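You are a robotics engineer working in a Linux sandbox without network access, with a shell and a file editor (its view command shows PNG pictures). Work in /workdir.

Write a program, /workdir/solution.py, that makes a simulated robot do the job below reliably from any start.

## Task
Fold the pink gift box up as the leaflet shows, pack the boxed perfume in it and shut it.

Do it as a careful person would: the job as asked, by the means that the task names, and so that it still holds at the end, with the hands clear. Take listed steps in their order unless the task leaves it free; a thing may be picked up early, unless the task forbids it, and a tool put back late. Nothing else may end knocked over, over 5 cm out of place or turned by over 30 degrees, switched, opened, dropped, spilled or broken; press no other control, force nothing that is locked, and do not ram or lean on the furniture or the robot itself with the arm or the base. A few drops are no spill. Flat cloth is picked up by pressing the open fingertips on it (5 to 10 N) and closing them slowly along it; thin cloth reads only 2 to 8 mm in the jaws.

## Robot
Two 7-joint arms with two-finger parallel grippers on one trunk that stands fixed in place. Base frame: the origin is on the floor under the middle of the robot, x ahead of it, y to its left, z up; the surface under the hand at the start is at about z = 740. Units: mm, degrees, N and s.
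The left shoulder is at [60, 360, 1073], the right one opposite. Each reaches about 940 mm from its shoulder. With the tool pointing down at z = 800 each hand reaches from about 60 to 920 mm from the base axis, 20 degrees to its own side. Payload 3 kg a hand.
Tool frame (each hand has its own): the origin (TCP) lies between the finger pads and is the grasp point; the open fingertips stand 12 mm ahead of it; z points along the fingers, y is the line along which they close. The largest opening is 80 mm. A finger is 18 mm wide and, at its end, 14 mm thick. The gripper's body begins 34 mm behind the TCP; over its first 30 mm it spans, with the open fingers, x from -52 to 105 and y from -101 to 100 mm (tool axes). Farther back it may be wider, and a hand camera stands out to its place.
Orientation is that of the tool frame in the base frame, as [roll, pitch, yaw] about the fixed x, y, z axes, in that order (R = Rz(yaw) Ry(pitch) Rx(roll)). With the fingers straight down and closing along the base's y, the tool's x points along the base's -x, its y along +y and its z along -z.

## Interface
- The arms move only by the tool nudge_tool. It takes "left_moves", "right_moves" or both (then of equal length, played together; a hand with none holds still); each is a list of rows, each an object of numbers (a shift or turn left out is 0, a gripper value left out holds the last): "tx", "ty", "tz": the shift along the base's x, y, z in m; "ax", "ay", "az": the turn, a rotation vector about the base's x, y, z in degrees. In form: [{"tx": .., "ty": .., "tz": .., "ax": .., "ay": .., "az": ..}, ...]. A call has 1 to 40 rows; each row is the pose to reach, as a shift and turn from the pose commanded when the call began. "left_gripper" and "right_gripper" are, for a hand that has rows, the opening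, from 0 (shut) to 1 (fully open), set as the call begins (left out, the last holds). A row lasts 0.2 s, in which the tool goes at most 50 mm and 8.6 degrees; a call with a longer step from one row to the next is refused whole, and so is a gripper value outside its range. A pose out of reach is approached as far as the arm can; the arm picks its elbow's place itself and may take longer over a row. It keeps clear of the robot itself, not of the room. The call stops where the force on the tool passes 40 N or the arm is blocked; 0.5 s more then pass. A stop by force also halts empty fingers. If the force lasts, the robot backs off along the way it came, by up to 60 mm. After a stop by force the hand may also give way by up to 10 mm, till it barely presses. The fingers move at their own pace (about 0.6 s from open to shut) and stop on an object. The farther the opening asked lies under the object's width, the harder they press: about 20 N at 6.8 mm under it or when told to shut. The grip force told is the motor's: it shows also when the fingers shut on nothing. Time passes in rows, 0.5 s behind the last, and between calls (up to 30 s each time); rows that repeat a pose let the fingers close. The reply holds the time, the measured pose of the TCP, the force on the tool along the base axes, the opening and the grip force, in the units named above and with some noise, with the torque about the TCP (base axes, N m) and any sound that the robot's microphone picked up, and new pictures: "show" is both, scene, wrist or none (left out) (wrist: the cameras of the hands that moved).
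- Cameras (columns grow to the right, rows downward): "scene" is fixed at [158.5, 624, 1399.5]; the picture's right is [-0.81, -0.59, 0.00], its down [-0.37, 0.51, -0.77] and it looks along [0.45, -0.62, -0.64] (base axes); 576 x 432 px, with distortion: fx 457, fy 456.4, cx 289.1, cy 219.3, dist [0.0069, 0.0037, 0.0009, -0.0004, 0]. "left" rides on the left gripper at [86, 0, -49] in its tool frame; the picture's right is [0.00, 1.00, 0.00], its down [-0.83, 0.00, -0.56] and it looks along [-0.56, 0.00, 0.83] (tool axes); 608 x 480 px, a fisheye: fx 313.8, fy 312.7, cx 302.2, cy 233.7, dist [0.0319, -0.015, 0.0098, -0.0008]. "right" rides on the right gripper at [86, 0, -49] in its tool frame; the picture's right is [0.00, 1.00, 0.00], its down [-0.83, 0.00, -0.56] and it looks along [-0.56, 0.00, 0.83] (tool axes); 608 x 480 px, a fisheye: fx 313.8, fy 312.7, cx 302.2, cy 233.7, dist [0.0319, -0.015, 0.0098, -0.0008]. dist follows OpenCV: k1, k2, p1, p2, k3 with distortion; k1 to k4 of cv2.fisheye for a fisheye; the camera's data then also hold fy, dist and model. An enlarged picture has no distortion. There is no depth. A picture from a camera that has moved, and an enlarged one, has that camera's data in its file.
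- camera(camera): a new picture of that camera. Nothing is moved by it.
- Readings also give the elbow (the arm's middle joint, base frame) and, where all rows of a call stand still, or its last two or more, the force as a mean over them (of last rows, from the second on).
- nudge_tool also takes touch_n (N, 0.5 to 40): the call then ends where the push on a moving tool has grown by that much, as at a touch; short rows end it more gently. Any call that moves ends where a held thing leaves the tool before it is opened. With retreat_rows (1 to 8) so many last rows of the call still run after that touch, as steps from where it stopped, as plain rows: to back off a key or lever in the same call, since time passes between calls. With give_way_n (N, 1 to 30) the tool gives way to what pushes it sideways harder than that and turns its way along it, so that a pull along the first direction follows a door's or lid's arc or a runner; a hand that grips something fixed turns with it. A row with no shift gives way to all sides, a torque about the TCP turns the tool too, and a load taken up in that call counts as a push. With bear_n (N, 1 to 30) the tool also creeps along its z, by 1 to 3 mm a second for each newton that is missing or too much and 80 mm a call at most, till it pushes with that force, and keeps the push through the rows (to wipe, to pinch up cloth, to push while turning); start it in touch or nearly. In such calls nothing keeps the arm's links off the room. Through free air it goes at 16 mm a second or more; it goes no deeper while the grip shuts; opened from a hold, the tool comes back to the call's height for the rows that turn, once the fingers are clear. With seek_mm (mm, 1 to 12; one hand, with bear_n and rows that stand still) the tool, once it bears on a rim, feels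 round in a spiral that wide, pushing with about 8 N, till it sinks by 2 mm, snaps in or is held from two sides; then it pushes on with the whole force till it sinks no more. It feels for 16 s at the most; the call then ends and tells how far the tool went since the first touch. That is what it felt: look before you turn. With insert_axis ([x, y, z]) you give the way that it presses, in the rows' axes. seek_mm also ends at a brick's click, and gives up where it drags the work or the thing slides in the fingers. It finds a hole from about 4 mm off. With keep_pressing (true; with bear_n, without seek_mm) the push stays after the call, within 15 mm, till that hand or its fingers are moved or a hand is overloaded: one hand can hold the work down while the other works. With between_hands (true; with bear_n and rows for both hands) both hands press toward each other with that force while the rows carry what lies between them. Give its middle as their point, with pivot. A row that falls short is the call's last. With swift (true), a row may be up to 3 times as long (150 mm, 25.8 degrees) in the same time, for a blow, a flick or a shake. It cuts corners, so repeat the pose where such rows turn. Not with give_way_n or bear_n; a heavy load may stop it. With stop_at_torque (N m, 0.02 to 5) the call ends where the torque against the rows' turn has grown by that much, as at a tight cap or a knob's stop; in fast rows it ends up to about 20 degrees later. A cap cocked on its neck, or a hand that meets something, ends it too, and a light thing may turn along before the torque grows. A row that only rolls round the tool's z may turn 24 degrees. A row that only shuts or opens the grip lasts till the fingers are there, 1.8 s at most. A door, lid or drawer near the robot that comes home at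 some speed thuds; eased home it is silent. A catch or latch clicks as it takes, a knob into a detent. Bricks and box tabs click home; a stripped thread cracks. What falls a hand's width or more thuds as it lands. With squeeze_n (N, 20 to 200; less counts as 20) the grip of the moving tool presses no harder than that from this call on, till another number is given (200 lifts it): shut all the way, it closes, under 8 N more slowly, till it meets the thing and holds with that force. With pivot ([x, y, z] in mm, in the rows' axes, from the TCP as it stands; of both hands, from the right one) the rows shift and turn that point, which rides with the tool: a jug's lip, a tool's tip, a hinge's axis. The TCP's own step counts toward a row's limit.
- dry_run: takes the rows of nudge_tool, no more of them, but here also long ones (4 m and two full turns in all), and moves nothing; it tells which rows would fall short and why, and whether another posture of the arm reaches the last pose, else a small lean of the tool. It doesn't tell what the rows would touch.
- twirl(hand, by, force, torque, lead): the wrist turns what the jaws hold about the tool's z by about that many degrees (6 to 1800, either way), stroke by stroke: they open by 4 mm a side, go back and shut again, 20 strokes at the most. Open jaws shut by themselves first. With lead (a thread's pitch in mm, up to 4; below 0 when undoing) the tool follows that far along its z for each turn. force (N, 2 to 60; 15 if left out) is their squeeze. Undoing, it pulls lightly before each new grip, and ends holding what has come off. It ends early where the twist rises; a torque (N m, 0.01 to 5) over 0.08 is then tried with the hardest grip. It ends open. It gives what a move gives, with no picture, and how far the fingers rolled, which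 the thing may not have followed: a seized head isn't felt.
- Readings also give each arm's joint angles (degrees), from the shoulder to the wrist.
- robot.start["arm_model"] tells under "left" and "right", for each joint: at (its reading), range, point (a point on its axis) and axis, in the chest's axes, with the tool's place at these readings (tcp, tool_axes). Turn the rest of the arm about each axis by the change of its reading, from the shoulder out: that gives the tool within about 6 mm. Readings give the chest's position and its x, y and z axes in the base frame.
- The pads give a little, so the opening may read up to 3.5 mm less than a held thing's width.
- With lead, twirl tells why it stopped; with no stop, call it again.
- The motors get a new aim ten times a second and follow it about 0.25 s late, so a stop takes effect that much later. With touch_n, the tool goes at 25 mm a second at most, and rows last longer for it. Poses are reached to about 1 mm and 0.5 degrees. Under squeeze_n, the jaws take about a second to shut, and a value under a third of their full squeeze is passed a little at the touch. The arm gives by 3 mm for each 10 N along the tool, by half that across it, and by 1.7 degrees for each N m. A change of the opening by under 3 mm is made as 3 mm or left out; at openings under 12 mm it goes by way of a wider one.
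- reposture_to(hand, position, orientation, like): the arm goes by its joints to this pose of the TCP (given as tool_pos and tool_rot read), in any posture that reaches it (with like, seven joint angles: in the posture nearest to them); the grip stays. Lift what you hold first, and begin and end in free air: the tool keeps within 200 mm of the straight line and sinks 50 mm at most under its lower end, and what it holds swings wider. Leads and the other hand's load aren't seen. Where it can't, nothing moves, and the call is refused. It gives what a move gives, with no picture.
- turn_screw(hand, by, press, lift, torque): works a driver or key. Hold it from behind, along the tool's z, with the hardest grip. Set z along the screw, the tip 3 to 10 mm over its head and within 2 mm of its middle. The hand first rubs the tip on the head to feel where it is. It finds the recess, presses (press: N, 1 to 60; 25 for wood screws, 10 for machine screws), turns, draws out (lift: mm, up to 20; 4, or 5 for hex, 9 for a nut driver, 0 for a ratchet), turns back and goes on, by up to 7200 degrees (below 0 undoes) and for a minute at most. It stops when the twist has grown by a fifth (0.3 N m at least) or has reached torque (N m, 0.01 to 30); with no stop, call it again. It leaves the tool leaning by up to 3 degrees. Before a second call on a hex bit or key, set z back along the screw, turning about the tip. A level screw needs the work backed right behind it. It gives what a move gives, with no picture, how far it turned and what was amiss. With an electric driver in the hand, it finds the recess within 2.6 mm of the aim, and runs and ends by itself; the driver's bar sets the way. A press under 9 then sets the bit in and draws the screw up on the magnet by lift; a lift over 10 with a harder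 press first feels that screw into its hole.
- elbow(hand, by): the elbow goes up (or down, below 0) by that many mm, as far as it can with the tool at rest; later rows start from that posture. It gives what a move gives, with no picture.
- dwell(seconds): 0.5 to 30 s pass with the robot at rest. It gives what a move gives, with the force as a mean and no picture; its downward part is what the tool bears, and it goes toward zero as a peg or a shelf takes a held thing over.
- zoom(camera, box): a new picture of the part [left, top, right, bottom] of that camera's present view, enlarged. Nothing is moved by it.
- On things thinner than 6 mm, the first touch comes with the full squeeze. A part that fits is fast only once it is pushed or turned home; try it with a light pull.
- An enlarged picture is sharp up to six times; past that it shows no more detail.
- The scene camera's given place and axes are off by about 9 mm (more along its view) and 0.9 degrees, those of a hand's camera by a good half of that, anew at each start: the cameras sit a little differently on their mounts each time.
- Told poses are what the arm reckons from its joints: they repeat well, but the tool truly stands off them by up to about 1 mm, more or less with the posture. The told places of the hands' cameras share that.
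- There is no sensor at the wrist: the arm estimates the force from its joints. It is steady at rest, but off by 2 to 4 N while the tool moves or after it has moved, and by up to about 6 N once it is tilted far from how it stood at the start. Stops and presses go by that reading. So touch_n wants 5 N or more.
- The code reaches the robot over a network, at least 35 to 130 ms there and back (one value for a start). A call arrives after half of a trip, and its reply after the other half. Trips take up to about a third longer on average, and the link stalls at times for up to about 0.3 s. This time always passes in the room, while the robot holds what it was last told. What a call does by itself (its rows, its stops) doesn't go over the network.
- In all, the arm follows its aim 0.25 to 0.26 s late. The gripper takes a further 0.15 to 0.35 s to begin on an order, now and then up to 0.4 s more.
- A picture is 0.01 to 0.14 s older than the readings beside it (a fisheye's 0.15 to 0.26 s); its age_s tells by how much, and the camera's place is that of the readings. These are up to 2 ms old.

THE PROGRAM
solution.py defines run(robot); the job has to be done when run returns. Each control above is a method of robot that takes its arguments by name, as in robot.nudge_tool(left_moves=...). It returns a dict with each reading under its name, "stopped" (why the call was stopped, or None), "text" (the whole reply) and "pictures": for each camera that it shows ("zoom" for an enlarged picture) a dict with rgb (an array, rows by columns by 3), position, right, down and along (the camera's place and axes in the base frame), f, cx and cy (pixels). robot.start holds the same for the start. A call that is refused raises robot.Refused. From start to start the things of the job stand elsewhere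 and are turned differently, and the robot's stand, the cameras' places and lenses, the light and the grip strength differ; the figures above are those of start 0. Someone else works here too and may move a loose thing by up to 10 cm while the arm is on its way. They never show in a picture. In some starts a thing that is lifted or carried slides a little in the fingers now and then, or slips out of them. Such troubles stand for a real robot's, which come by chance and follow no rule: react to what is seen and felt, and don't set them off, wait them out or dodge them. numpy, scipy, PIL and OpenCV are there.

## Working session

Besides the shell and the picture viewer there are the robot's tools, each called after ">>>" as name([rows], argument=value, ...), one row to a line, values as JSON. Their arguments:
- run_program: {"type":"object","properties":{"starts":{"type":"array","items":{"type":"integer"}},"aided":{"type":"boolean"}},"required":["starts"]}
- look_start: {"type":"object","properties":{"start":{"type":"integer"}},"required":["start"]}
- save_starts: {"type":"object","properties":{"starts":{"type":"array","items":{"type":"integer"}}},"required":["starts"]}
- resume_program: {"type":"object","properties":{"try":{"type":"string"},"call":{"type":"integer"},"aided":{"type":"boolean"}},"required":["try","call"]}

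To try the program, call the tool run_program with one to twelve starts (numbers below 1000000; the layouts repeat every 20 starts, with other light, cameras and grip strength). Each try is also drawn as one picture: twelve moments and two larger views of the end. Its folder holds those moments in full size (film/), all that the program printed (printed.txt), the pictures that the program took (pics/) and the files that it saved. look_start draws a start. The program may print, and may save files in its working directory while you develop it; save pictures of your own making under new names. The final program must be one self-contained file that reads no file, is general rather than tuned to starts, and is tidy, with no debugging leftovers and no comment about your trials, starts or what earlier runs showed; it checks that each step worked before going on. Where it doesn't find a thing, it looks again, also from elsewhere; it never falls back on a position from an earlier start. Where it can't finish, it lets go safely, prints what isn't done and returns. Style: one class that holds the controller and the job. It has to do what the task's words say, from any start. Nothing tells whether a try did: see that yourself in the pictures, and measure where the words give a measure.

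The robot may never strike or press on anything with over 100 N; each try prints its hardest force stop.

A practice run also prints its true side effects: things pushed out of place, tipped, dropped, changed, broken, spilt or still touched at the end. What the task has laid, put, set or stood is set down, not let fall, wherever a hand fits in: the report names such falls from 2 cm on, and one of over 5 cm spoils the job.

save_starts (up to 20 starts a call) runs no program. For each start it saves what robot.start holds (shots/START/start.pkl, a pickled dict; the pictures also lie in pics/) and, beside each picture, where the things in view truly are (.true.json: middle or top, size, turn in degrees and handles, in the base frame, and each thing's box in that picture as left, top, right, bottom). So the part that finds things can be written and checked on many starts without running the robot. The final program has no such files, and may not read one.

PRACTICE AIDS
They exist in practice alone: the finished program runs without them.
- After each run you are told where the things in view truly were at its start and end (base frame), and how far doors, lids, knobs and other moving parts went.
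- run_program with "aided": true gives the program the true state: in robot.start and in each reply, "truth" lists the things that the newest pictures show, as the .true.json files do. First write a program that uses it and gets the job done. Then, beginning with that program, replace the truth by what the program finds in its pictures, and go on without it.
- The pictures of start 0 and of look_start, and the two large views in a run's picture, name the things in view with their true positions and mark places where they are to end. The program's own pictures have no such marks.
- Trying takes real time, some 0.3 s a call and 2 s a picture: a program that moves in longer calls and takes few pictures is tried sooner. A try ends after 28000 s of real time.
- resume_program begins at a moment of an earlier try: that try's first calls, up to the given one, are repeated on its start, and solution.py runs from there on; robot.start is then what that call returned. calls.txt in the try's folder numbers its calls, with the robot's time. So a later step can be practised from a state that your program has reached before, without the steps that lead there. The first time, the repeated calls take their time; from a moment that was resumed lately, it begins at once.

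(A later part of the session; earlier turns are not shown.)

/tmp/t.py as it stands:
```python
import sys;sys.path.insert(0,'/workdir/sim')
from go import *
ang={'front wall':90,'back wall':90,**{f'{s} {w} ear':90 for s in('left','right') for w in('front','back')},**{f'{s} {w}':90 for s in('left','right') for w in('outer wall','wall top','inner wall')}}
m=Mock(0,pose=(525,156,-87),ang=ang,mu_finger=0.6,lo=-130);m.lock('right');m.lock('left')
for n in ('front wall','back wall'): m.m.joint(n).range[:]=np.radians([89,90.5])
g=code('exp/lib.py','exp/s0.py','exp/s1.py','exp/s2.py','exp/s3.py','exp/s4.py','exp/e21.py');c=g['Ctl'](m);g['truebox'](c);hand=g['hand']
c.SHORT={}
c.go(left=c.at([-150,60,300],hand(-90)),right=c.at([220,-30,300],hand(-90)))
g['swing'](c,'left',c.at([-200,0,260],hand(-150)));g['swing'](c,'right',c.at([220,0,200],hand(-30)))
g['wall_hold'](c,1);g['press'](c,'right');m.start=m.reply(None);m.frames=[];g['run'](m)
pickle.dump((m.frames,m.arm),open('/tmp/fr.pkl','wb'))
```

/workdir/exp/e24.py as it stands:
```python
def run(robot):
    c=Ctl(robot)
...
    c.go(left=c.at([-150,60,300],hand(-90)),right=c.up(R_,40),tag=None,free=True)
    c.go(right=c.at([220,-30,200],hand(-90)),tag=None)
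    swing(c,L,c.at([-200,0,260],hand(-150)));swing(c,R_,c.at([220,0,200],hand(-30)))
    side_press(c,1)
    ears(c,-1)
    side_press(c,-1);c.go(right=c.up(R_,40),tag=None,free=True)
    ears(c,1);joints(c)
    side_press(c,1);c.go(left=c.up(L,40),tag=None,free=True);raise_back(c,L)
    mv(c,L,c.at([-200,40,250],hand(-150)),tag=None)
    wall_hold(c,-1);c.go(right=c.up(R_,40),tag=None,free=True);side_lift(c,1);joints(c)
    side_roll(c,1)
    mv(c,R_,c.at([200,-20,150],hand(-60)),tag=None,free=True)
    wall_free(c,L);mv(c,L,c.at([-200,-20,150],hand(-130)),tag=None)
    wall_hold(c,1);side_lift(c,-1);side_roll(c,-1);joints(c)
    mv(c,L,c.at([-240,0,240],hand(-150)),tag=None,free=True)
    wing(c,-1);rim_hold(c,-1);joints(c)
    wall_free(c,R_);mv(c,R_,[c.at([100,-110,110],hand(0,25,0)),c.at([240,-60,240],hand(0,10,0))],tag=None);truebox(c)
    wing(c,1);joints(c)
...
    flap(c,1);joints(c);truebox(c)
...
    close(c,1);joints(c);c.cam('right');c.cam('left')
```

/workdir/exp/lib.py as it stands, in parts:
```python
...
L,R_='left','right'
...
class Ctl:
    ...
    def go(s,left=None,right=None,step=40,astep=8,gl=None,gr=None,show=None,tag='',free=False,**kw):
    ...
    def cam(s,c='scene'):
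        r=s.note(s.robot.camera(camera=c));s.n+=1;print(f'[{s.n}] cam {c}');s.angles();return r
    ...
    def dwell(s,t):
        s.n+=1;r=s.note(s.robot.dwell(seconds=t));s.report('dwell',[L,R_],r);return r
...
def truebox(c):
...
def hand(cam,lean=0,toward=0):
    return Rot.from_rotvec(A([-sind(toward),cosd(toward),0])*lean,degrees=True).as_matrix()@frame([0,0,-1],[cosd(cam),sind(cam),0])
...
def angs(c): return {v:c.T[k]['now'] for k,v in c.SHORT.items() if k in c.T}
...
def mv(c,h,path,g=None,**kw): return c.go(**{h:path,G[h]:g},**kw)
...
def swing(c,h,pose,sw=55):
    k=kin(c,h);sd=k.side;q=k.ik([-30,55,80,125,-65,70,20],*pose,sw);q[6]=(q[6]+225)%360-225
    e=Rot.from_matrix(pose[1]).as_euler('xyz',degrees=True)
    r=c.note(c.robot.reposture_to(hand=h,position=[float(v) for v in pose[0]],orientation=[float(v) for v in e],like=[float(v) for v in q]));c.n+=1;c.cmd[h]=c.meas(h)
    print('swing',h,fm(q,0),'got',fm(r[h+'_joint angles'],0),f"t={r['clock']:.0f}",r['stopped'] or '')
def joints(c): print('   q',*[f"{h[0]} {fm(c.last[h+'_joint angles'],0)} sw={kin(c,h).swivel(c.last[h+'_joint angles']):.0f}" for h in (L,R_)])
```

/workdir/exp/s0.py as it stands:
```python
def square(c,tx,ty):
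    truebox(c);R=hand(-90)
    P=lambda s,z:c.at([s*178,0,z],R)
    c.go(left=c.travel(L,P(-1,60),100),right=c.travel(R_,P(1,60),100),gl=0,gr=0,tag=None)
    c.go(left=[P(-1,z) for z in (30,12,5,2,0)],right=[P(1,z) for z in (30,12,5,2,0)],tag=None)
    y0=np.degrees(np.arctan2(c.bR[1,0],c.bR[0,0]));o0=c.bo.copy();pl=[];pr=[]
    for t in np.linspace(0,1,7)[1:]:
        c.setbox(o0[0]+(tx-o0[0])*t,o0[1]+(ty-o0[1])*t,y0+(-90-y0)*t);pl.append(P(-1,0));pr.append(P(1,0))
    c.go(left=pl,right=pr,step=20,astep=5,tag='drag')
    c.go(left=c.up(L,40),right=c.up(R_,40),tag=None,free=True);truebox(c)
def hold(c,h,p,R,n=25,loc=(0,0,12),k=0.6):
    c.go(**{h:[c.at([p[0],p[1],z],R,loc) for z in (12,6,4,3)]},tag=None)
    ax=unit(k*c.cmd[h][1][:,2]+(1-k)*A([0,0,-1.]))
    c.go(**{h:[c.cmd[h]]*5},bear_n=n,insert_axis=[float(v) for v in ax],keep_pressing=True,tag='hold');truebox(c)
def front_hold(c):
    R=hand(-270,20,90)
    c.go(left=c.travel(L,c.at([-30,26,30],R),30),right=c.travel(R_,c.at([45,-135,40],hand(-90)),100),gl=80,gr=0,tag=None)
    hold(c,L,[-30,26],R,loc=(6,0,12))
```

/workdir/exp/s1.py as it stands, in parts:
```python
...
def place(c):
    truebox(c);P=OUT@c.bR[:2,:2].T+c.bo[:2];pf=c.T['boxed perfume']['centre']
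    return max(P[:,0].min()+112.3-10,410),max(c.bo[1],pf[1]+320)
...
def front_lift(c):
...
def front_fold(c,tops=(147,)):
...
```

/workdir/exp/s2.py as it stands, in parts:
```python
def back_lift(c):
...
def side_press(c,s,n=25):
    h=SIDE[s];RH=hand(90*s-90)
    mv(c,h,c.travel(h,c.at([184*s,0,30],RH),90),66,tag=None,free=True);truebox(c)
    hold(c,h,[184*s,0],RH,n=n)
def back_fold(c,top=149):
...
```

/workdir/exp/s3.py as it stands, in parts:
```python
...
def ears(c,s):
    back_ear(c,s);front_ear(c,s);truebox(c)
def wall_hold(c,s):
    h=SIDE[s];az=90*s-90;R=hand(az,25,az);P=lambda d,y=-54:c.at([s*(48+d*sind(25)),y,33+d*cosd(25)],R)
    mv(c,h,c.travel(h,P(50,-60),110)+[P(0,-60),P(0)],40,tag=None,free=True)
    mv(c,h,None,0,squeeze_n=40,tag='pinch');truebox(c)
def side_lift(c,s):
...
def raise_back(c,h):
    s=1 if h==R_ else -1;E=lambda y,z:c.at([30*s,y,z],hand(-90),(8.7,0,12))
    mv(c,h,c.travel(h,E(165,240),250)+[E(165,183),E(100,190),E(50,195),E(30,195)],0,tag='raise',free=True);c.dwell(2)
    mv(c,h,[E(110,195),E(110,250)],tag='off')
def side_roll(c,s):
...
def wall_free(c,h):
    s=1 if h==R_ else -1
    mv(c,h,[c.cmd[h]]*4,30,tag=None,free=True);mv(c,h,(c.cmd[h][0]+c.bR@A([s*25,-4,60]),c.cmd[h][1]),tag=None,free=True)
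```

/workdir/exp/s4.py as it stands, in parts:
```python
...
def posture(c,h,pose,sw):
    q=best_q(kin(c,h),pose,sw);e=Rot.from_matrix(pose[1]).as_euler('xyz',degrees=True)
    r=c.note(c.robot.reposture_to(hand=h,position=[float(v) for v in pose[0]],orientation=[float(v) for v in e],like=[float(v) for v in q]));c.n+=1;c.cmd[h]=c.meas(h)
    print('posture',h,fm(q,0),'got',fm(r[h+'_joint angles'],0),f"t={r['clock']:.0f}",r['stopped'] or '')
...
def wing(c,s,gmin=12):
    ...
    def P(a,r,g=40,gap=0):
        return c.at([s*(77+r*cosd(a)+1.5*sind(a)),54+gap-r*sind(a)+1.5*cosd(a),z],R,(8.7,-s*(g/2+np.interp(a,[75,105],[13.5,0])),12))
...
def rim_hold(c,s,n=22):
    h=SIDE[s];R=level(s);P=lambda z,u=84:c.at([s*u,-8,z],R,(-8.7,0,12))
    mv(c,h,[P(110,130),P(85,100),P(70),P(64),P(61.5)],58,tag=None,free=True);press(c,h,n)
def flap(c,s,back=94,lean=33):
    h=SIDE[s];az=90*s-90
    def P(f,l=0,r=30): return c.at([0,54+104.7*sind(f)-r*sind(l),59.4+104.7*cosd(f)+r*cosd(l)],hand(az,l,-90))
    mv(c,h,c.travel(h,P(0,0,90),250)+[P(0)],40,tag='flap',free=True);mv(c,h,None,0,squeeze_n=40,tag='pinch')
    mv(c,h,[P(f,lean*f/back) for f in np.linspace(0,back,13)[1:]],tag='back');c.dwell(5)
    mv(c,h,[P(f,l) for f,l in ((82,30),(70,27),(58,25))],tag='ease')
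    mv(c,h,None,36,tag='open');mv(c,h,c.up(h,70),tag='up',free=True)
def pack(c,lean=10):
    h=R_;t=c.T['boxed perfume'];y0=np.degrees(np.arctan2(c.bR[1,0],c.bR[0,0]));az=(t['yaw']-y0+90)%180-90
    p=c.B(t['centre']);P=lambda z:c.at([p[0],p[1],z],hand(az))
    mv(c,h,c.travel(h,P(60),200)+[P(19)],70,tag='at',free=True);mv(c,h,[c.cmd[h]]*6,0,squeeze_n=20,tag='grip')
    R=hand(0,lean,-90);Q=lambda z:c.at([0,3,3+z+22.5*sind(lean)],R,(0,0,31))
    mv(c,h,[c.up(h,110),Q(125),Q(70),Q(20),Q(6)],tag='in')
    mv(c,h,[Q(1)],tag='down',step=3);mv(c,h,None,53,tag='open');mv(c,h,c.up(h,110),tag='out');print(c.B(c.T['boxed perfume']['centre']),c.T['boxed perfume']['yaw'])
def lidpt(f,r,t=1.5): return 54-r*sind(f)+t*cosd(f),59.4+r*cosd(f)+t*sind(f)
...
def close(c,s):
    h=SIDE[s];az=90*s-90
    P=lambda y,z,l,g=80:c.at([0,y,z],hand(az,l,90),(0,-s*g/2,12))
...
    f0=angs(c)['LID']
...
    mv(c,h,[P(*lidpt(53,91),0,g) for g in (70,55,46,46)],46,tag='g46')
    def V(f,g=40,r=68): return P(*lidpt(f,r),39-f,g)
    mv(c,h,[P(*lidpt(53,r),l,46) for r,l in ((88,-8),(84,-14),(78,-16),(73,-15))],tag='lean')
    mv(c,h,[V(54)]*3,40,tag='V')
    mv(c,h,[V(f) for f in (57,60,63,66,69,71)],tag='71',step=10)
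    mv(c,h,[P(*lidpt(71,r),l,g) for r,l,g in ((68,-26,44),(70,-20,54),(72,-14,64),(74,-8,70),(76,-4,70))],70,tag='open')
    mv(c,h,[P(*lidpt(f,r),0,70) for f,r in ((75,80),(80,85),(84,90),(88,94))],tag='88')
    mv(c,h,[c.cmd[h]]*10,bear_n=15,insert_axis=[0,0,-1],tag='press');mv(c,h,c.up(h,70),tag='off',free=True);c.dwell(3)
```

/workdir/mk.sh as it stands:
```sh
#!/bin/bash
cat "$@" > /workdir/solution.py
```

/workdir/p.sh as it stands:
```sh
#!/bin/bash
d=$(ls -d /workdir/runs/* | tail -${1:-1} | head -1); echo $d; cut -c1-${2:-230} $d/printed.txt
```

View /workdir/view/a.png

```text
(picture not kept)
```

```bash
cd /workdir && python - <<'E'
s=open('exp/s4.py').read()
i=s.index("    def S(f,dy=0");j=s.index("    mv(c,h,[P(*lidpt(53,91),0,g)")
s=s[:i]+'''    def E(f,dy=0,dz=0):
        y,z=lidpt(f,104.7 if f<0 else 88,0);return c.at([0,y+2+dy,z+dz-(16 if f<0 else 0)],hand(-90),(8.7,0,12))
    f0=angs(c)['LID']
    mv(c,h,c.travel(h,E(f0,15,90),195)+[E(f0,15)],40,tag='behind',free=True)
    mv(c,h,[E(f) for f in np.linspace(f0,45,14)],tag='up');c.dwell(2)
    mv(c,h,[E(30),E(15),E(0),E(0,10,60)],tag='off');f0=angs(c)['LID']
    mv(c,h,[P(75,200,0),P(75,146,0)],80,tag='again')
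    mv(c,h,[P(*lidpt(f,r),0) for f,r in ((0,86),(8,86),(16,86),(24,86),(32,87),(39,88),(46,90),(53,91))],tag='53')
'''+s[j:]
open('exp/s4.py','w').write(s)
open('exp/e24.py','w').write('''def run(robot):
    c=Ctl(robot)
    square(c,*place(c));front_lift(c);front_fold(c,(149,))
    back_lift(c);side_press(c,1);back_fold(c)
    c.go(left=c.at([-150,60,300],hand(-90)),right=c.up(R_,40),tag=None,free=True)
    c.go(right=c.at([220,-30,200],hand(-90)),tag=None)
    swing(c,L,c.at([-200,0,260],hand(-150)));swing(c,R_,c.at([220,0,200],hand(-30)))
    side_press(c,1)
    ears(c,-1)
    side_press(c,-1);c.go(right=c.up(R_,40),tag=None,free=True)
    ears(c,1);joints(c)
    side_press(c,1);c.go(left=c.up(L,40),tag=None,free=True);raise_back(c,L)
    mv(c,L,c.at([-200,40,250],hand(-150)),tag=None)
    wall_hold(c,-1);c.go(right=c.up(R_,40),tag=None,free=True);side_lift(c,1);joints(c)
    side_roll(c,1)
    mv(c,R_,c.at([200,-20,150],hand(-60)),tag=None,free=True)
    wall_free(c,L);mv(c,L,c.at([-200,-20,150],hand(-130)),tag=None)
    wall_hold(c,1);side_lift(c,-1);side_roll(c,-1);joints(c)
    mv(c,L,c.at([-240,0,240],hand(-150)),tag=None,free=True)
    wing(c,-1);rim_hold(c,-1);joints(c)
    wall_free(c,R_);mv(c,R_,[c.at([100,-110,110],hand(0,25,0)),c.at([240,-60,240],hand(0,10,0))],tag=None);truebox(c)
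    wing(c,1);joints(c)
    posture(c,R_,c.at([220,40,300],hand(0)),25);c.SHORT={k:v for k,v in c.SHORT.items() if v in('B','LID','TUCK','lw','rw','lo')}
    flap(c,1);joints(c);truebox(c)
    pack(c);joints(c);c.cam('right');truebox(c)
    close(c,1);joints(c);c.cam('right');c.cam('left')
''')
E
python /tmp/t.py 2>&1 | cut -c1-190 | tail -18; ./mk.sh exp/lib.py exp/s0.py exp/s1.py exp/s2.py exp/s3.py exp/s4.py exp/e24.py
```

```text
    !! {'right unreachable': '8 0 [40. 75. -0. 28.  0. 77. 37.]'}
[41] behind t=103 R p=0,163,119 e=0.0,0.0,-0.0 F=0,0,0 o=40 | B=89 LID=-52 TUCK=71 lw=87 rw=90 | 524,155,741 -88 0
    !! {'arms close': (18, 9, 7)}
[42] up t=106 R p=-0,3,135 e=-0.0,0.0,1.1 F=-0,0,4 o=40 | B=91 LID=42 TUCK=70 lw=88 rw=90 | 524,155,741 -88 0
[43] dwell t=108 L p=-95,-8,72 e=-0.0,-0.6,0.0 F=0,-1,22 o=58 R p=0,2,134 e=0.0,0.0,0.8 F=0,0,3 o=40 | B=91 LID=43 TUCK=70 lw=88 rw=90 | 524,155,741 -88 0
[44] off t=110 R p=-0,75,219 e=-0.0,-0.0,-0.0 F=0,0,0 o=40 | B=90 LID=11 TUCK=70 lw=87 rw=90 | 524,155,741 -88 0
[45] again t=113 R p=-0,35,159 e=-0.0,-0.4,0.7 F=-0,-1,2 o=80 | B=88 LID=15 TUCK=100 lw=87 rw=90 | 524,155,741 -88 0
[46] 53 t=115 R p=-0,-57,127 e=-0.0,0.8,0.1 F=-0,3,0 o=80 | B=92 LID=50 TUCK=70 lw=88 rw=90 | 524,155,741 -88 0
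[47] g46 t=117 R p=0,-41,128 e=0.0,-0.1,0.7 F=0,-0,2 o=46 | B=91 LID=51 TUCK=70 lw=88 rw=90 | 524,155,741 -88 0
[48] lean t=118 R p=0,-29,111 e=0.0,-0.7,0.6 F=0,-2,2 o=46 | B=91 LID=51 TUCK=98 lw=88 rw=90 | 524,155,741 -88 0
[49] V t=119 R p=0,-24,108 e=0.0,-1.0,1.0 F=0,-3,3 o=40 | B=87 LID=57 TUCK=107 lw=89 rw=90 | 524,155,741 -88 0
[50] 71 t=121 R p=0,-34,83 e=0.0,-1.3,0.6 F=0,-4,2 o=40 | B=88 LID=73 TUCK=107 lw=88 rw=90 | 524,155,741 -88 0
[51] open t=123 R p=-0,-49,96 e=-0.4,4.5,1.3 F=-1,16,4 o=87 | B=92 LID=60 TUCK=53 lw=88 rw=90 | 520,154,741 -89 0
[52] 88 t=124 R p=-1,-69,88 e=0.0,0.0,0.0 F=0,-2,6 o=74 STOP stopped in row 3 (left hand): the force on the tool passed its limit at 40 N | B=91 LID=77 TUCK=14 lw=88 rw=90 | 520,154,741 -89 
[53] press t=127 R p=-0,-69,73 e=0.0,0.0,0.0 F=1,-3,15 o=73 | B=91 LID=88 TUCK=-2 lw=88 rw=90 | 522,155,741 -88 0
[54] off t=128 R p=-1,-68,138 e=-0.1,0.7,-4.3 F=0,0,0 o=70 | B=91 LID=48 TUCK=19 lw=89 rw=90 | 514,154,741 -91 0
[55] dwell t=131 L p=-94,-10,72 e=0.0,-2.7,0.1 F=-0,-0,0 o=58 R p=-1,-68,138 e=0.0,0.0,0.0 F=0,0,0 o=70 | B=91 LID=47 TUCK=18 lw=88 rw=90 | 513,153,741 -90 0
   q l -46,41,35,132,65,62,20 sw=23 r 37,32,17,105,-14,43,-31 sw=9
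```

```bash
cd /workdir && python - <<'E'
s=open('exp/s4.py').read()
i=s.index("    mv(c,h,[P(*lidpt(71,r),l,g)");j=s.index("    mv(c,h,[c.cmd[h]]*10,bear_n=15")
s=s[:i]+'''    mv(c,h,[P(*lidpt(f,r),l,40) for f,r,l in ((72,69,-24),(73,71,-16),(74,72,-8),(75,73,0),(76,73,8),(77,73,15),(77,72,18))],tag='rock')
    mv(c,h,[P(*lidpt(77,r),l,40) for r,l in ((62,17),(54,15),(48,13))],tag='onto')
    mv(c,h,[P(*lidpt(f,48,2.5),88.5-f,40) for f in (80,83,86,88)],tag='88')
'''+s[j:]
s=s.replace("mv(c,h,[P(75,200,0),P(75,146,0)],80,tag='again')","y=lidpt(f0,104.7)[0]+16;mv(c,h,[P(y,200,0),P(y,146,0)],80,tag='again')").replace("((0,86),(8,86),(16,86),(24,86),(32,87)","((16,86),(24,86),(32,87)")
open('exp/s4.py','w').write(s)
E
python /tmp/t.py 2>&1 | cut -c1-190 | tail -14; ./mk.sh exp/lib.py exp/s0.py exp/s1.py exp/s2.py exp/s3.py exp/s4.py exp/e24.py
```

```text
[44] off t=110 R p=-0,75,219 e=-0.0,-0.0,-0.0 F=0,0,0 o=40 | B=90 LID=11 TUCK=70 lw=87 rw=90 | 524,155,741 -88 0
[45] again t=113 R p=-0,12,158 e=-0.0,-0.0,-0.0 F=0,0,0 o=80 | B=90 LID=10 TUCK=70 lw=87 rw=90 | 524,155,741 -88 0
[46] 53 t=115 R p=-0,-57,127 e=-0.0,0.8,0.1 F=-0,3,0 o=80 | B=92 LID=50 TUCK=70 lw=88 rw=90 | 524,155,741 -88 0
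[47] g46 t=116 R p=0,-41,128 e=0.0,-0.1,0.7 F=0,-0,2 o=46 | B=91 LID=51 TUCK=69 lw=88 rw=90 | 524,155,741 -88 0
[48] lean t=118 R p=0,-29,111 e=0.0,-0.7,0.6 F=0,-2,2 o=46 | B=91 LID=51 TUCK=98 lw=88 rw=90 | 524,155,741 -88 0
[49] V t=119 R p=0,-24,108 e=0.0,-1.0,1.3 F=0,-3,4 o=41 | B=87 LID=58 TUCK=105 lw=88 rw=90 | 524,155,741 -88 0
[50] 71 t=121 R p=0,-34,83 e=0.1,-1.2,0.9 F=0,-4,3 o=41 | B=87 LID=74 TUCK=106 lw=88 rw=90 | 524,155,741 -88 0
[51] rock t=123 R p=0,-31,96 e=0.0,-0.3,1.4 F=0,-1,5 o=40 | B=91 LID=75 TUCK=98 lw=88 rw=90 | 524,155,741 -88 0
[52] onto t=124 R p=-0,-9,89 e=-0.0,-0.2,0.8 F=-0,-1,3 o=40 | B=90 LID=77 TUCK=97 lw=88 rw=90 | 524,155,741 -88 0
[53] 88 t=125 R p=-0,-14,76 e=-0.0,-0.4,0.7 F=-0,-1,2 o=40 | B=91 LID=86 TUCK=93 lw=88 rw=90 | 524,155,741 -88 0
[54] press t=128 R p=-0,-14,71 e=0.0,0.0,0.0 F=-0,-1,15 o=40 | B=91 LID=91 TUCK=88 lw=88 rw=90 | 524,155,741 -88 0
[55] off t=129 R p=0,-14,137 e=0.0,0.4,-4.3 F=0,0,0 o=40 | B=91 LID=75 TUCK=98 lw=88 rw=90 | 524,155,741 -88 0
[56] dwell t=132 L p=-95,-8,72 e=-0.0,-0.6,0.0 F=1,-1,22 o=58 R p=-0,-14,137 e=-0.0,-0.0,0.1 F=-0,-0,0 o=40 | B=90 LID=48 TUCK=72 lw=88 rw=90 | 524,155,741 -88 0
   q l -45,41,35,132,65,62,20 sw=24 r 35,38,16,95,-13,49,-36 sw=10
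```

>>> run_program(starts=[0], aided=true)

```text
start 0: the program ran to its end; ended at 448 s after 212 calls; force stops 5, the hardest at 65 N; side effects: gift box left inner is still touched; picture: runs/034_start0/film.png
truly, at the start (base frame, mm): pink gift box middle [532.0, 153.0, 741.0], turned -80.0 degrees; boxed perfume middle [581.0, -165.0, 756.0], turned 160.0 degrees; pink gift box inside top [536.0, 154.0, 743.0], turned -80.0 degrees; pink gift box left wall top middle [505.0, 301.0, 741.0], turned to 0.0 degrees (shut 90.0, open 0.0); pink gift box left outer wall middle [511.0, 269.0, 741.0], turned to -0.0 degrees (shut 90.0, open 0.0); pink gift box left front ear middle [432.0, 245.0, 741.0], turned to -0.0 degrees (shut 90.0, open 0.0); pink gift box left inner wall middle [499.0, 332.0, 741.0], turned to 0.0 degrees (shut 90.0, open 0.0); pink gift box left back ear middle [593.0, 275.0, 741.0], turned to 0.0 degrees (shut 90.0, open 0.0); pink gift box front wall middle [451.0, 138.0, 741.0], turned to 0.0 degrees (shut 90.0, open 0.0); pink gift box back wall middle [614.0, 168.0, 741.0], turned to -0.0 degrees (shut 90.0, open 0.0); pink gift box left lid wing middle [677.0, 280.0, 741.0], turned to 0.0 degrees (shut 90.0, open 0.0); pink gift box lid middle [694.0, 183.0, 741.0], turned to -0.0 degrees (shut 90.0, open 0.0); pink gift box right front ear middle [472.0, 32.0, 741.0], turned to -0.0 degrees (shut 90.0, open 0.0); pink gift box right outer wall middle [553.0, 38.0, 741.0], turned to -0.0 degrees (shut 90.0, open 0.0); pink gift box right back ear middle [632.0, 61.0, 741.0], turned to 0.0 degrees (shut 90.0, open 0.0); pink gift box right wall top middle [559.0, 6.0, 741.0], turned to 0.0 degrees (shut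 90.0, open 0.0)
truly, at the end (base frame, mm): pink gift box middle [467.0, 144.0, 742.0], turned -100.0 degrees; boxed perfume middle [469.0, 145.0, 759.0], turned 80.0 degrees; pink gift box inside top [471.0, 144.0, 743.0], turned -100.0 degrees; pink gift box left back ear middle [530.0, 228.0, 776.0], turned to 67.1 degrees (shut 90.0, open 0.0); pink gift box left outer wall middle [488.0, 260.0, 742.0], turned to 0.0 degrees (shut 90.0, open 0.0); pink gift box left wall top middle [494.0, 292.0, 741.0], turned to -0.2 degrees (shut 90.0, open 0.0); pink gift box left inner wall middle [500.0, 323.0, 741.0], turned to 0.2 degrees (shut 90.0, open 0.0); pink gift box left lid wing middle [599.0, 220.0, 832.0], turned to 1.3 degrees (shut 90.0, open 0.0); pink gift box back wall middle [533.0, 132.0, 768.0], turned to 64.0 degrees (shut 90.0, open 0.0); pink gift box left front ear middle [406.0, 266.0, 742.0], turned to 1.4 degrees (shut 90.0, open 0.0); pink gift box front wall middle [386.0, 159.0, 742.0], turned to 0.1 degrees (shut 90.0, open 0.0); pink gift box lid middle [582.0, 123.0, 831.0], turned to -18.8 degrees (shut 90.0, open 0.0); pink gift box right back ear middle [495.0, 46.0, 776.0], turned to 73.9 degrees (shut 90.0, open 0.0); pink gift box right lid wing middle [553.0, 39.0, 844.0], turned to 57.9 degrees (shut 90.0, open 0.0); pink gift box right outer wall middle [446.0, 29.0, 742.0], turned to 0.3 degrees (shut 90.0, open 0.0); pink gift box right front ear middle [367.0, 52.0, 742.0], turned to 0.4 degrees (shut 90.0, open 0.0)
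truly, parts that move: pink gift box left wall top turns from 90 (shut) to 0 (open) degrees: 0 at the start, -0.3 to 1.2 on the way, -0.2 at the end; pink gift box left outer wall turns from 90 (shut) to 0 (open) degrees: -0 at the start, -0.3 to 10.8 on the way, 0 at the end; pink gift box left front ear turns from 90 (shut) to 0 (open) degrees: -0 at the start, -0 to 10 on the way, 1.4 at the end; pink gift box left inner wall turns from 90 (shut) to 0 (open) degrees: 0 at the start, 0 to 1.1 on the way, 0.2 at the end; pink gift box left back ear turns from 90 (shut) to 0 (open) degrees: 0 at the start, -17.5 to 144.8 on the way, 67.1 at the end; pink gift box front wall turns from 90 (shut) to 0 (open) degrees: 0 at the start, 0 to 0.2 on the way, 0.1 at the end; pink gift box back wall turns from 90 (shut) to 0 (open) degrees: -0 at the start, -0 to 144.1 on the way, 64 at the end; pink gift box left lid wing turns from 90 (shut) to 0 (open) degrees: 0 at the start, -0.8 to 1.4 on the way, 1.3 at the end
.2 F=1,0,0 o=45 | B=64 LID=-19 lw=1 rw=58 | 467,144,742 -100 0
[192] open t=412 R p=0,-2,39 e=0.3,0.6,0.2 F=1,0,2 o=53 | B=64 LID=-19 lw=1 rw=58 | 467,144,742 -100 0
[193] out t=414 R p=0,-2,148 e=0.4,0.4,-0.9 F=-1,-1,0 o=53 | B=64 LID=-19 TUCK=-62 lw=1 rw=58 | 467,144,742 -100 0
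[-0.9  1.8 19. ] 80.0
   q l -38,43,29,128,65,61,19 sw=21 r 12,38,45,106,-48,50,4 sw=26
[194] cam right
       | B=64 LID=-19 TUCK=-62 lw=1 rw=58 | 467,144,742 -100 0
[195] behind t=418 R p=-0,113,154 e=-0.1,-0.0,-0.1 F=-2,-1,1 o=40 | B=64 LID=-19 TUCK=-62 lw=1 rw=58 | 467,144,742 -100 0
[196] up t=421 R p=-0,3,133 e=-0.4,0.6,-0.1 F=1,1,-0 o=40 | B=64 LID=-19 TUCK=-62 lw=1 rw=58 | 467,144,742 -100 0
[197] dwell t=424 L p=-114,28,41 e=-3.0,0.9,-1.5 F=-4,-3,5 o=58 R p=-1,3,134 e=-0.5,0.5,-0.0 F=1,1,-0 o=40 | B=64 LID=-19 TUCK=-62 lw=1 rw=58 | 467,144,742 -100 0
[198] off t=425 R p=0,75,220 e=0.2,-0.2,0.4 F=-0,-0,-1 o=40 | B=64 LID=-19 TUCK=-62 lw=1 rw=58 | 467,144,742 -100 0
[199] again t=428 R p=0,65,158 e=0.2,0.1,0.0 F=-1,1,1 o=80 | B=64 LID=-19 TUCK=-62 lw=1 rw=58 | 467,144,742 -100 0
[200] 53 t=430 R p=-0,-57,128 e=-0.3,0.6,0.4 F=-1,1,0 o=80 | B=64 LID=-19 lw=1 rw=58 | 467,144,742 -100 0
[201] g46 t=432 R p=0,-40,128 e=0.1,1.2,0.3 F=-1,-2,-1 o=46 | B=64 LID=-19 lw=1 rw=58 | 467,144,742 -100 0
[202] lean t=433 R p=-0,-28,110 e=-0.1,0.4,0.3 F=1,-1,-1 o=46 | B=64 LID=-19 lw=1 rw=58 | 467,144,742 -100 0
[203] V t=434 R p=-0,-22,107 e=-0.1,0.6,0.2 F=-0,-1,0 o=40 | B=64 LID=-19 lw=1 rw=58 | 467,144,742 -100 0
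[204] 71 t=436 R p=-0,-33,82 e=-0.4,0.1,-0.1 F=-1,2,-1 o=40 | B=64 LID=-19 lw=1 rw=58 | 467,144,742 -100 0
[205] rock t=438 R p=-0,-31,94 e=-0.2,0.3,-0.6 F=1,-1,0 o=40 | B=64 LID=-19 lw=1 rw=58 | 467,144,742 -100 0
[206] onto t=439 R p=-0,-8,88 e=-0.2,0.9,0.5 F=1,-0,1 o=40 | B=64 LID=-19 lw=1 rw=58 | 467,144,742 -100 0
[207] 88 t=440 R p=0,-14,76 e=0.2,0.1,0.6 F=-2,0,1 o=40 | B=64 LID=-19 lw=1 rw=58 | 467,144,742 -100 0
[208] press t=443 R p=0,-13,47 e=0.0,0.0,0.0 F=4,-4,14 o=39 | B=64 LID=-19 lw=1 | 467,144,741 -100 0
[209] off t=444 R p=0,-13,111 e=0.4,-0.0,-6.1 F=-1,1,-0 o=40 | B=64 LID=-19 lw=1 rw=58 | 467,144,742 -100 0
[210] dwell t=448 L p=-114,28,41 e=-2.9,0.9,-1.5 F=-4,-2,5 o=58 R p=0,-14,111 e=-0.4,-0.3,0.1 F=-0,0,0 o=40 | B=64 LID=-19 lw=1 rw=58 | 467,144,742 -100 0
   q l -38,43,29,128,65,61,19 sw=20 r 10,45,47,104,-41,50,-3 sw=31
[211] cam right
       | B=64 LID=-19 lw=1 rw=58 | 467,144,742 -100 0
[212] cam left
       | B=64 LID=-19 lw=1 rw=58 | 467,144,742 -100 0
```

```bash
cd /workdir && ./p.sh 1 200 | head -22; for d in 020_start0 020_start5 020_start7; do echo $d; cut -c1-190 runs/$d/printed.txt | sed -n 2,8p; done; grep -n "def front_lift" -A12 runs/020_start0/solution.py
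```

```text
/workdir/runs/034_start0
[3] drag t=6 L p=-177,-0,15 e=0.6,-0.1,3.1 F=1,-1,8 o=0 R p=178,1,15 e=-0.2,1.2,2.9 F=1,2,6 o=0 |  | 514,155,742 -88 0
[8] hold t=16 L p=-25,-0,17 e=0.0,0.0,0.0 F=-3,-4,25 o=80 |  | 514,155,741 -88 0
[10] lift t=20 R p=38,-123,14 e=0.0,0.0,0.0 F=0,-2,-1 o=0 STOP stopped in row 3 (left hand): the force on the tool passed its limit at 40 N (the readings are from after the  |  | 516,155,741 -88 0
[11] dwell t=21 L p=-25,1,18 e=-0.4,1.3,0.3 F=-0,-1,3 o=80 R p=38,-123,13 e=-0.0,-0.3,-0.2 F=0,-2,-1 o=0 |  | 516,155,741 -88 0
[12] off t=22 R p=38,-146,49 e=0.4,-0.5,-0.2 F=-0,-1,-2 o=0 |  | 516,155,741 -88 0
[15] hold t=28 L p=-30,25,17 e=0.0,0.0,0.0 F=-4,-6,27 o=80 |  | 516,155,741 -88 0
[17] fold 149 t=32 R p=50,-26,36 e=0.0,-0.1,0.4 F=-2,0,-1 o=0 |  | 516,155,741 -88 0
[18] dwell t=38 L p=-30,25,17 e=0.1,0.1,0.0 F=-3,-6,27 o=80 R p=50,-26,36 e=0.3,-0.3,0.3 F=-1,-0,-2 o=0 |  | 516,155,741 -88 0
[19] off t=39 R p=50,-92,51 e=0.1,-0.5,0.2 F=-1,0,-0 o=0 |  | 516,155,741 -88 0
[516.2 155.  -87.8]
  OFF left [-2.3 -0.3 -9.9] 0 
[25] hold t=52 R p=23,2,17 e=0.0,0.0,0.0 F=7,-9,27 o=80 |  | 518,157,741 -88 0
[26] pre t=54 L p=-98,234,13 e=-3.4,2.0,0.7 F=-6,6,1 o=29 |  | 519,156,741 -88 0
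[27] lift t=56 L p=-97,222,72 e=-2.2,0.4,-1.1 F=-2,4,-1 o=29 | B=14 LID=10 TUCK=-1 | 520,156,741 -89 0
[28] lift t=58 L p=-99,1,183 e=-4.2,1.7,0.9 F=-5,4,2 o=27 | B=103 LID=6 TUCK=-22 | 520,156,742 -89 0
[29] dwell t=60 L p=-95,-1,182 e=-0.3,-0.4,-0.3 F=-0,2,-0 o=30 R p=25,1,17 e=-0.0,1.4,0.1 F=5,-4,28 o=80 | B=41 | 520,156,741 -89 0
[30] off t=62 L p=-129,121,177 e=-0.2,-0.1,-0.4 F=1,1,0 o=30 | B=41 TUCK=-4 | 520,156,741 -89 0
[520.3 156.2 -89.1]
  OFF right [  0.8  -2.3 -15.1] 0 
[33] hold t=68 R p=183,0,15 e=0.0,0.0,0.0 F=8,-8,24 o=66 | B=41 TUCK=-4 | 520,156,742 -89 0
[34] behind t=71 L p=-10,236,137 e=-0.5,0.3,0.7 F=1,1,0 o=0 | B=41 TUCK=-4 | 520,156,742 -89 0
020_start0
[8] hold t=16 L p=-25,-1,17 e=0.0,0.0,0.0 F=-3,-4,25 o=80 |  | 516,154,741 -87 0
[10] lift t=21 R p=37,-102,52 e=0.0,0.0,0.0 F=0,-1,1 o=0 | F=16 | 521,155,741 -86 0
[11] dwell t=23 L p=-24,3,17 e=0.4,3.3,-0.3 F=-1,3,24 o=80 R p=38,-103,52 e=0.3,-0.3,-0.5 F=1,-1,0 o=0 | F=16 | 521,155,741 -86 0
[12] off t=24 R p=39,-145,49 e=0.9,0.3,-0.6 F=2,-0,0 o=0 | F=16 | 521,155,741 -86 0
  OFF left [ -2.3  -0.7 -10.9] 0 
[15] hold t=30 L p=-30,25,17 e=0.0,0.0,0.0 F=-1,-4,25 o=80 | F=16 | 520,155,741 -86 0
[17] fold 128 t=33 R p=49,-40,49 e=-0.7,-2.1,0.4 F=1,-4,1 o=0 | F=126 | 520,154,741 -86 0
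020_start5
[8] hold t=18 L p=-23,0,19 e=0.0,0.0,0.0 F=-3,-5,26 o=80 |  | 501,52,741 -93 0
[10] lift t=23 R p=39,-102,52 e=0.0,0.0,0.0 F=2,-3,1 o=0 | F=46 | 508,52,741 -92 0
[11] dwell t=25 L p=-23,4,19 e=0.2,4.3,-0.1 F=-1,6,25 o=80 R p=39,-102,52 e=0.0,0.0,0.0 F=2,-3,1 o=0 | F=46 | 508,52,741 -92 0
[12] off t=26 R p=38,-143,50 e=0.5,2.6,0.4 F=-0,1,-2 o=0 | F=21 | 508,52,741 -92 0
  OFF left [ -2.6   0.9 -11.3] 0 
[15] hold t=32 L p=-30,24,18 e=0.0,0.0,0.0 F=-4,-6,26 o=80 | F=21 | 505,53,741 -93 0
[17] fold 128 t=36 R p=49,-39,50 e=-0.5,-1.4,1.1 F=-1,-1,2 o=0 | F=123 | 508,51,741 -92 0
020_start7
[8] hold t=18 L p=-24,-1,17 e=0.0,0.0,0.0 F=0,-4,27 o=80 |  | 413,172,741 -103 0
[10] lift t=21 R p=39,-125,13 e=0.0,0.0,0.0 F=1,3,0 o=0 STOP stopped in row 2 (left hand): the force on the tool passed its limit at 46 N (the readings are from after the  |  | 417,171,741 -
[11] dwell t=23 L p=-24,0,18 e=-0.0,0.6,0.4 F=2,1,4 o=80 R p=39,-126,13 e=-0.2,-0.6,0.0 F=1,2,0 o=0 |  | 417,171,741 -102 0
[12] off t=24 R p=38,-145,50 e=-0.3,0.1,0.2 F=0,1,-2 o=0 |  | 417,171,741 -102 0
[15] hold t=30 L p=-30,24,17 e=0.0,0.0,0.0 F=-2,-5,26 o=80 |  | 417,171,741 -102 0
[17] fold 128 t=34 R p=50,-38,48 e=-0.2,-0.4,-0.0 F=-0,1,-1 o=0 |  | 417,171,741 -102 0
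[18] dwell t=39 L p=-30,24,17 e=-0.0,0.1,0.0 F=-2,-5,26 o=80 R p=50,-38,49 e=-0.3,-0.5,0.2 F=-0,1,-1 o=0 |  | 417,171,741 -102 0
173:def front_lift(c):
174-    RL=hand(-270,24,90)
175-    P=lambda y,z,l=0:c.at([38,y,z],hand(0,l,-90),(0,-13.5,12))
176-    c.go(left=c.travel(L,c.at([-24,0,30],RL),30),right=c.travel(R_,P(-135,30),60),gl=80,gr=0,tag=None,free=True)
177-    hold(c,L,[-24,0],RL,loc=(6,0,12))
178-    c.go(right=[P(-125,20),P(-118,8),P(-117,2),P(-116,0.6)],tag=None)
179-    aa=[0]*6+[4,9,15,22,30,38,45,50]
180-    c.go(right=[P(-54-56*cosd(a),0.6+56*sind(a),np.clip(a-15,0,15)) for a in aa],bear_n=12,insert_axis=dirw(c,[0,1,0]),tag='lift')
181-    c.dwell(1)
182-    c.go(right=P(-130,40,10),tag='off',free=True);truebox(c)
183-def front_fold(c,tops=(147,)):
184-    R=hand(-90,20,-90);RL=hand(-270,20,90)
185-    Q=lambda b:c.at([50,*face(-54,b,np.interp(b,[8,45],[52,48]))],R,(-8.7,0,12))
```

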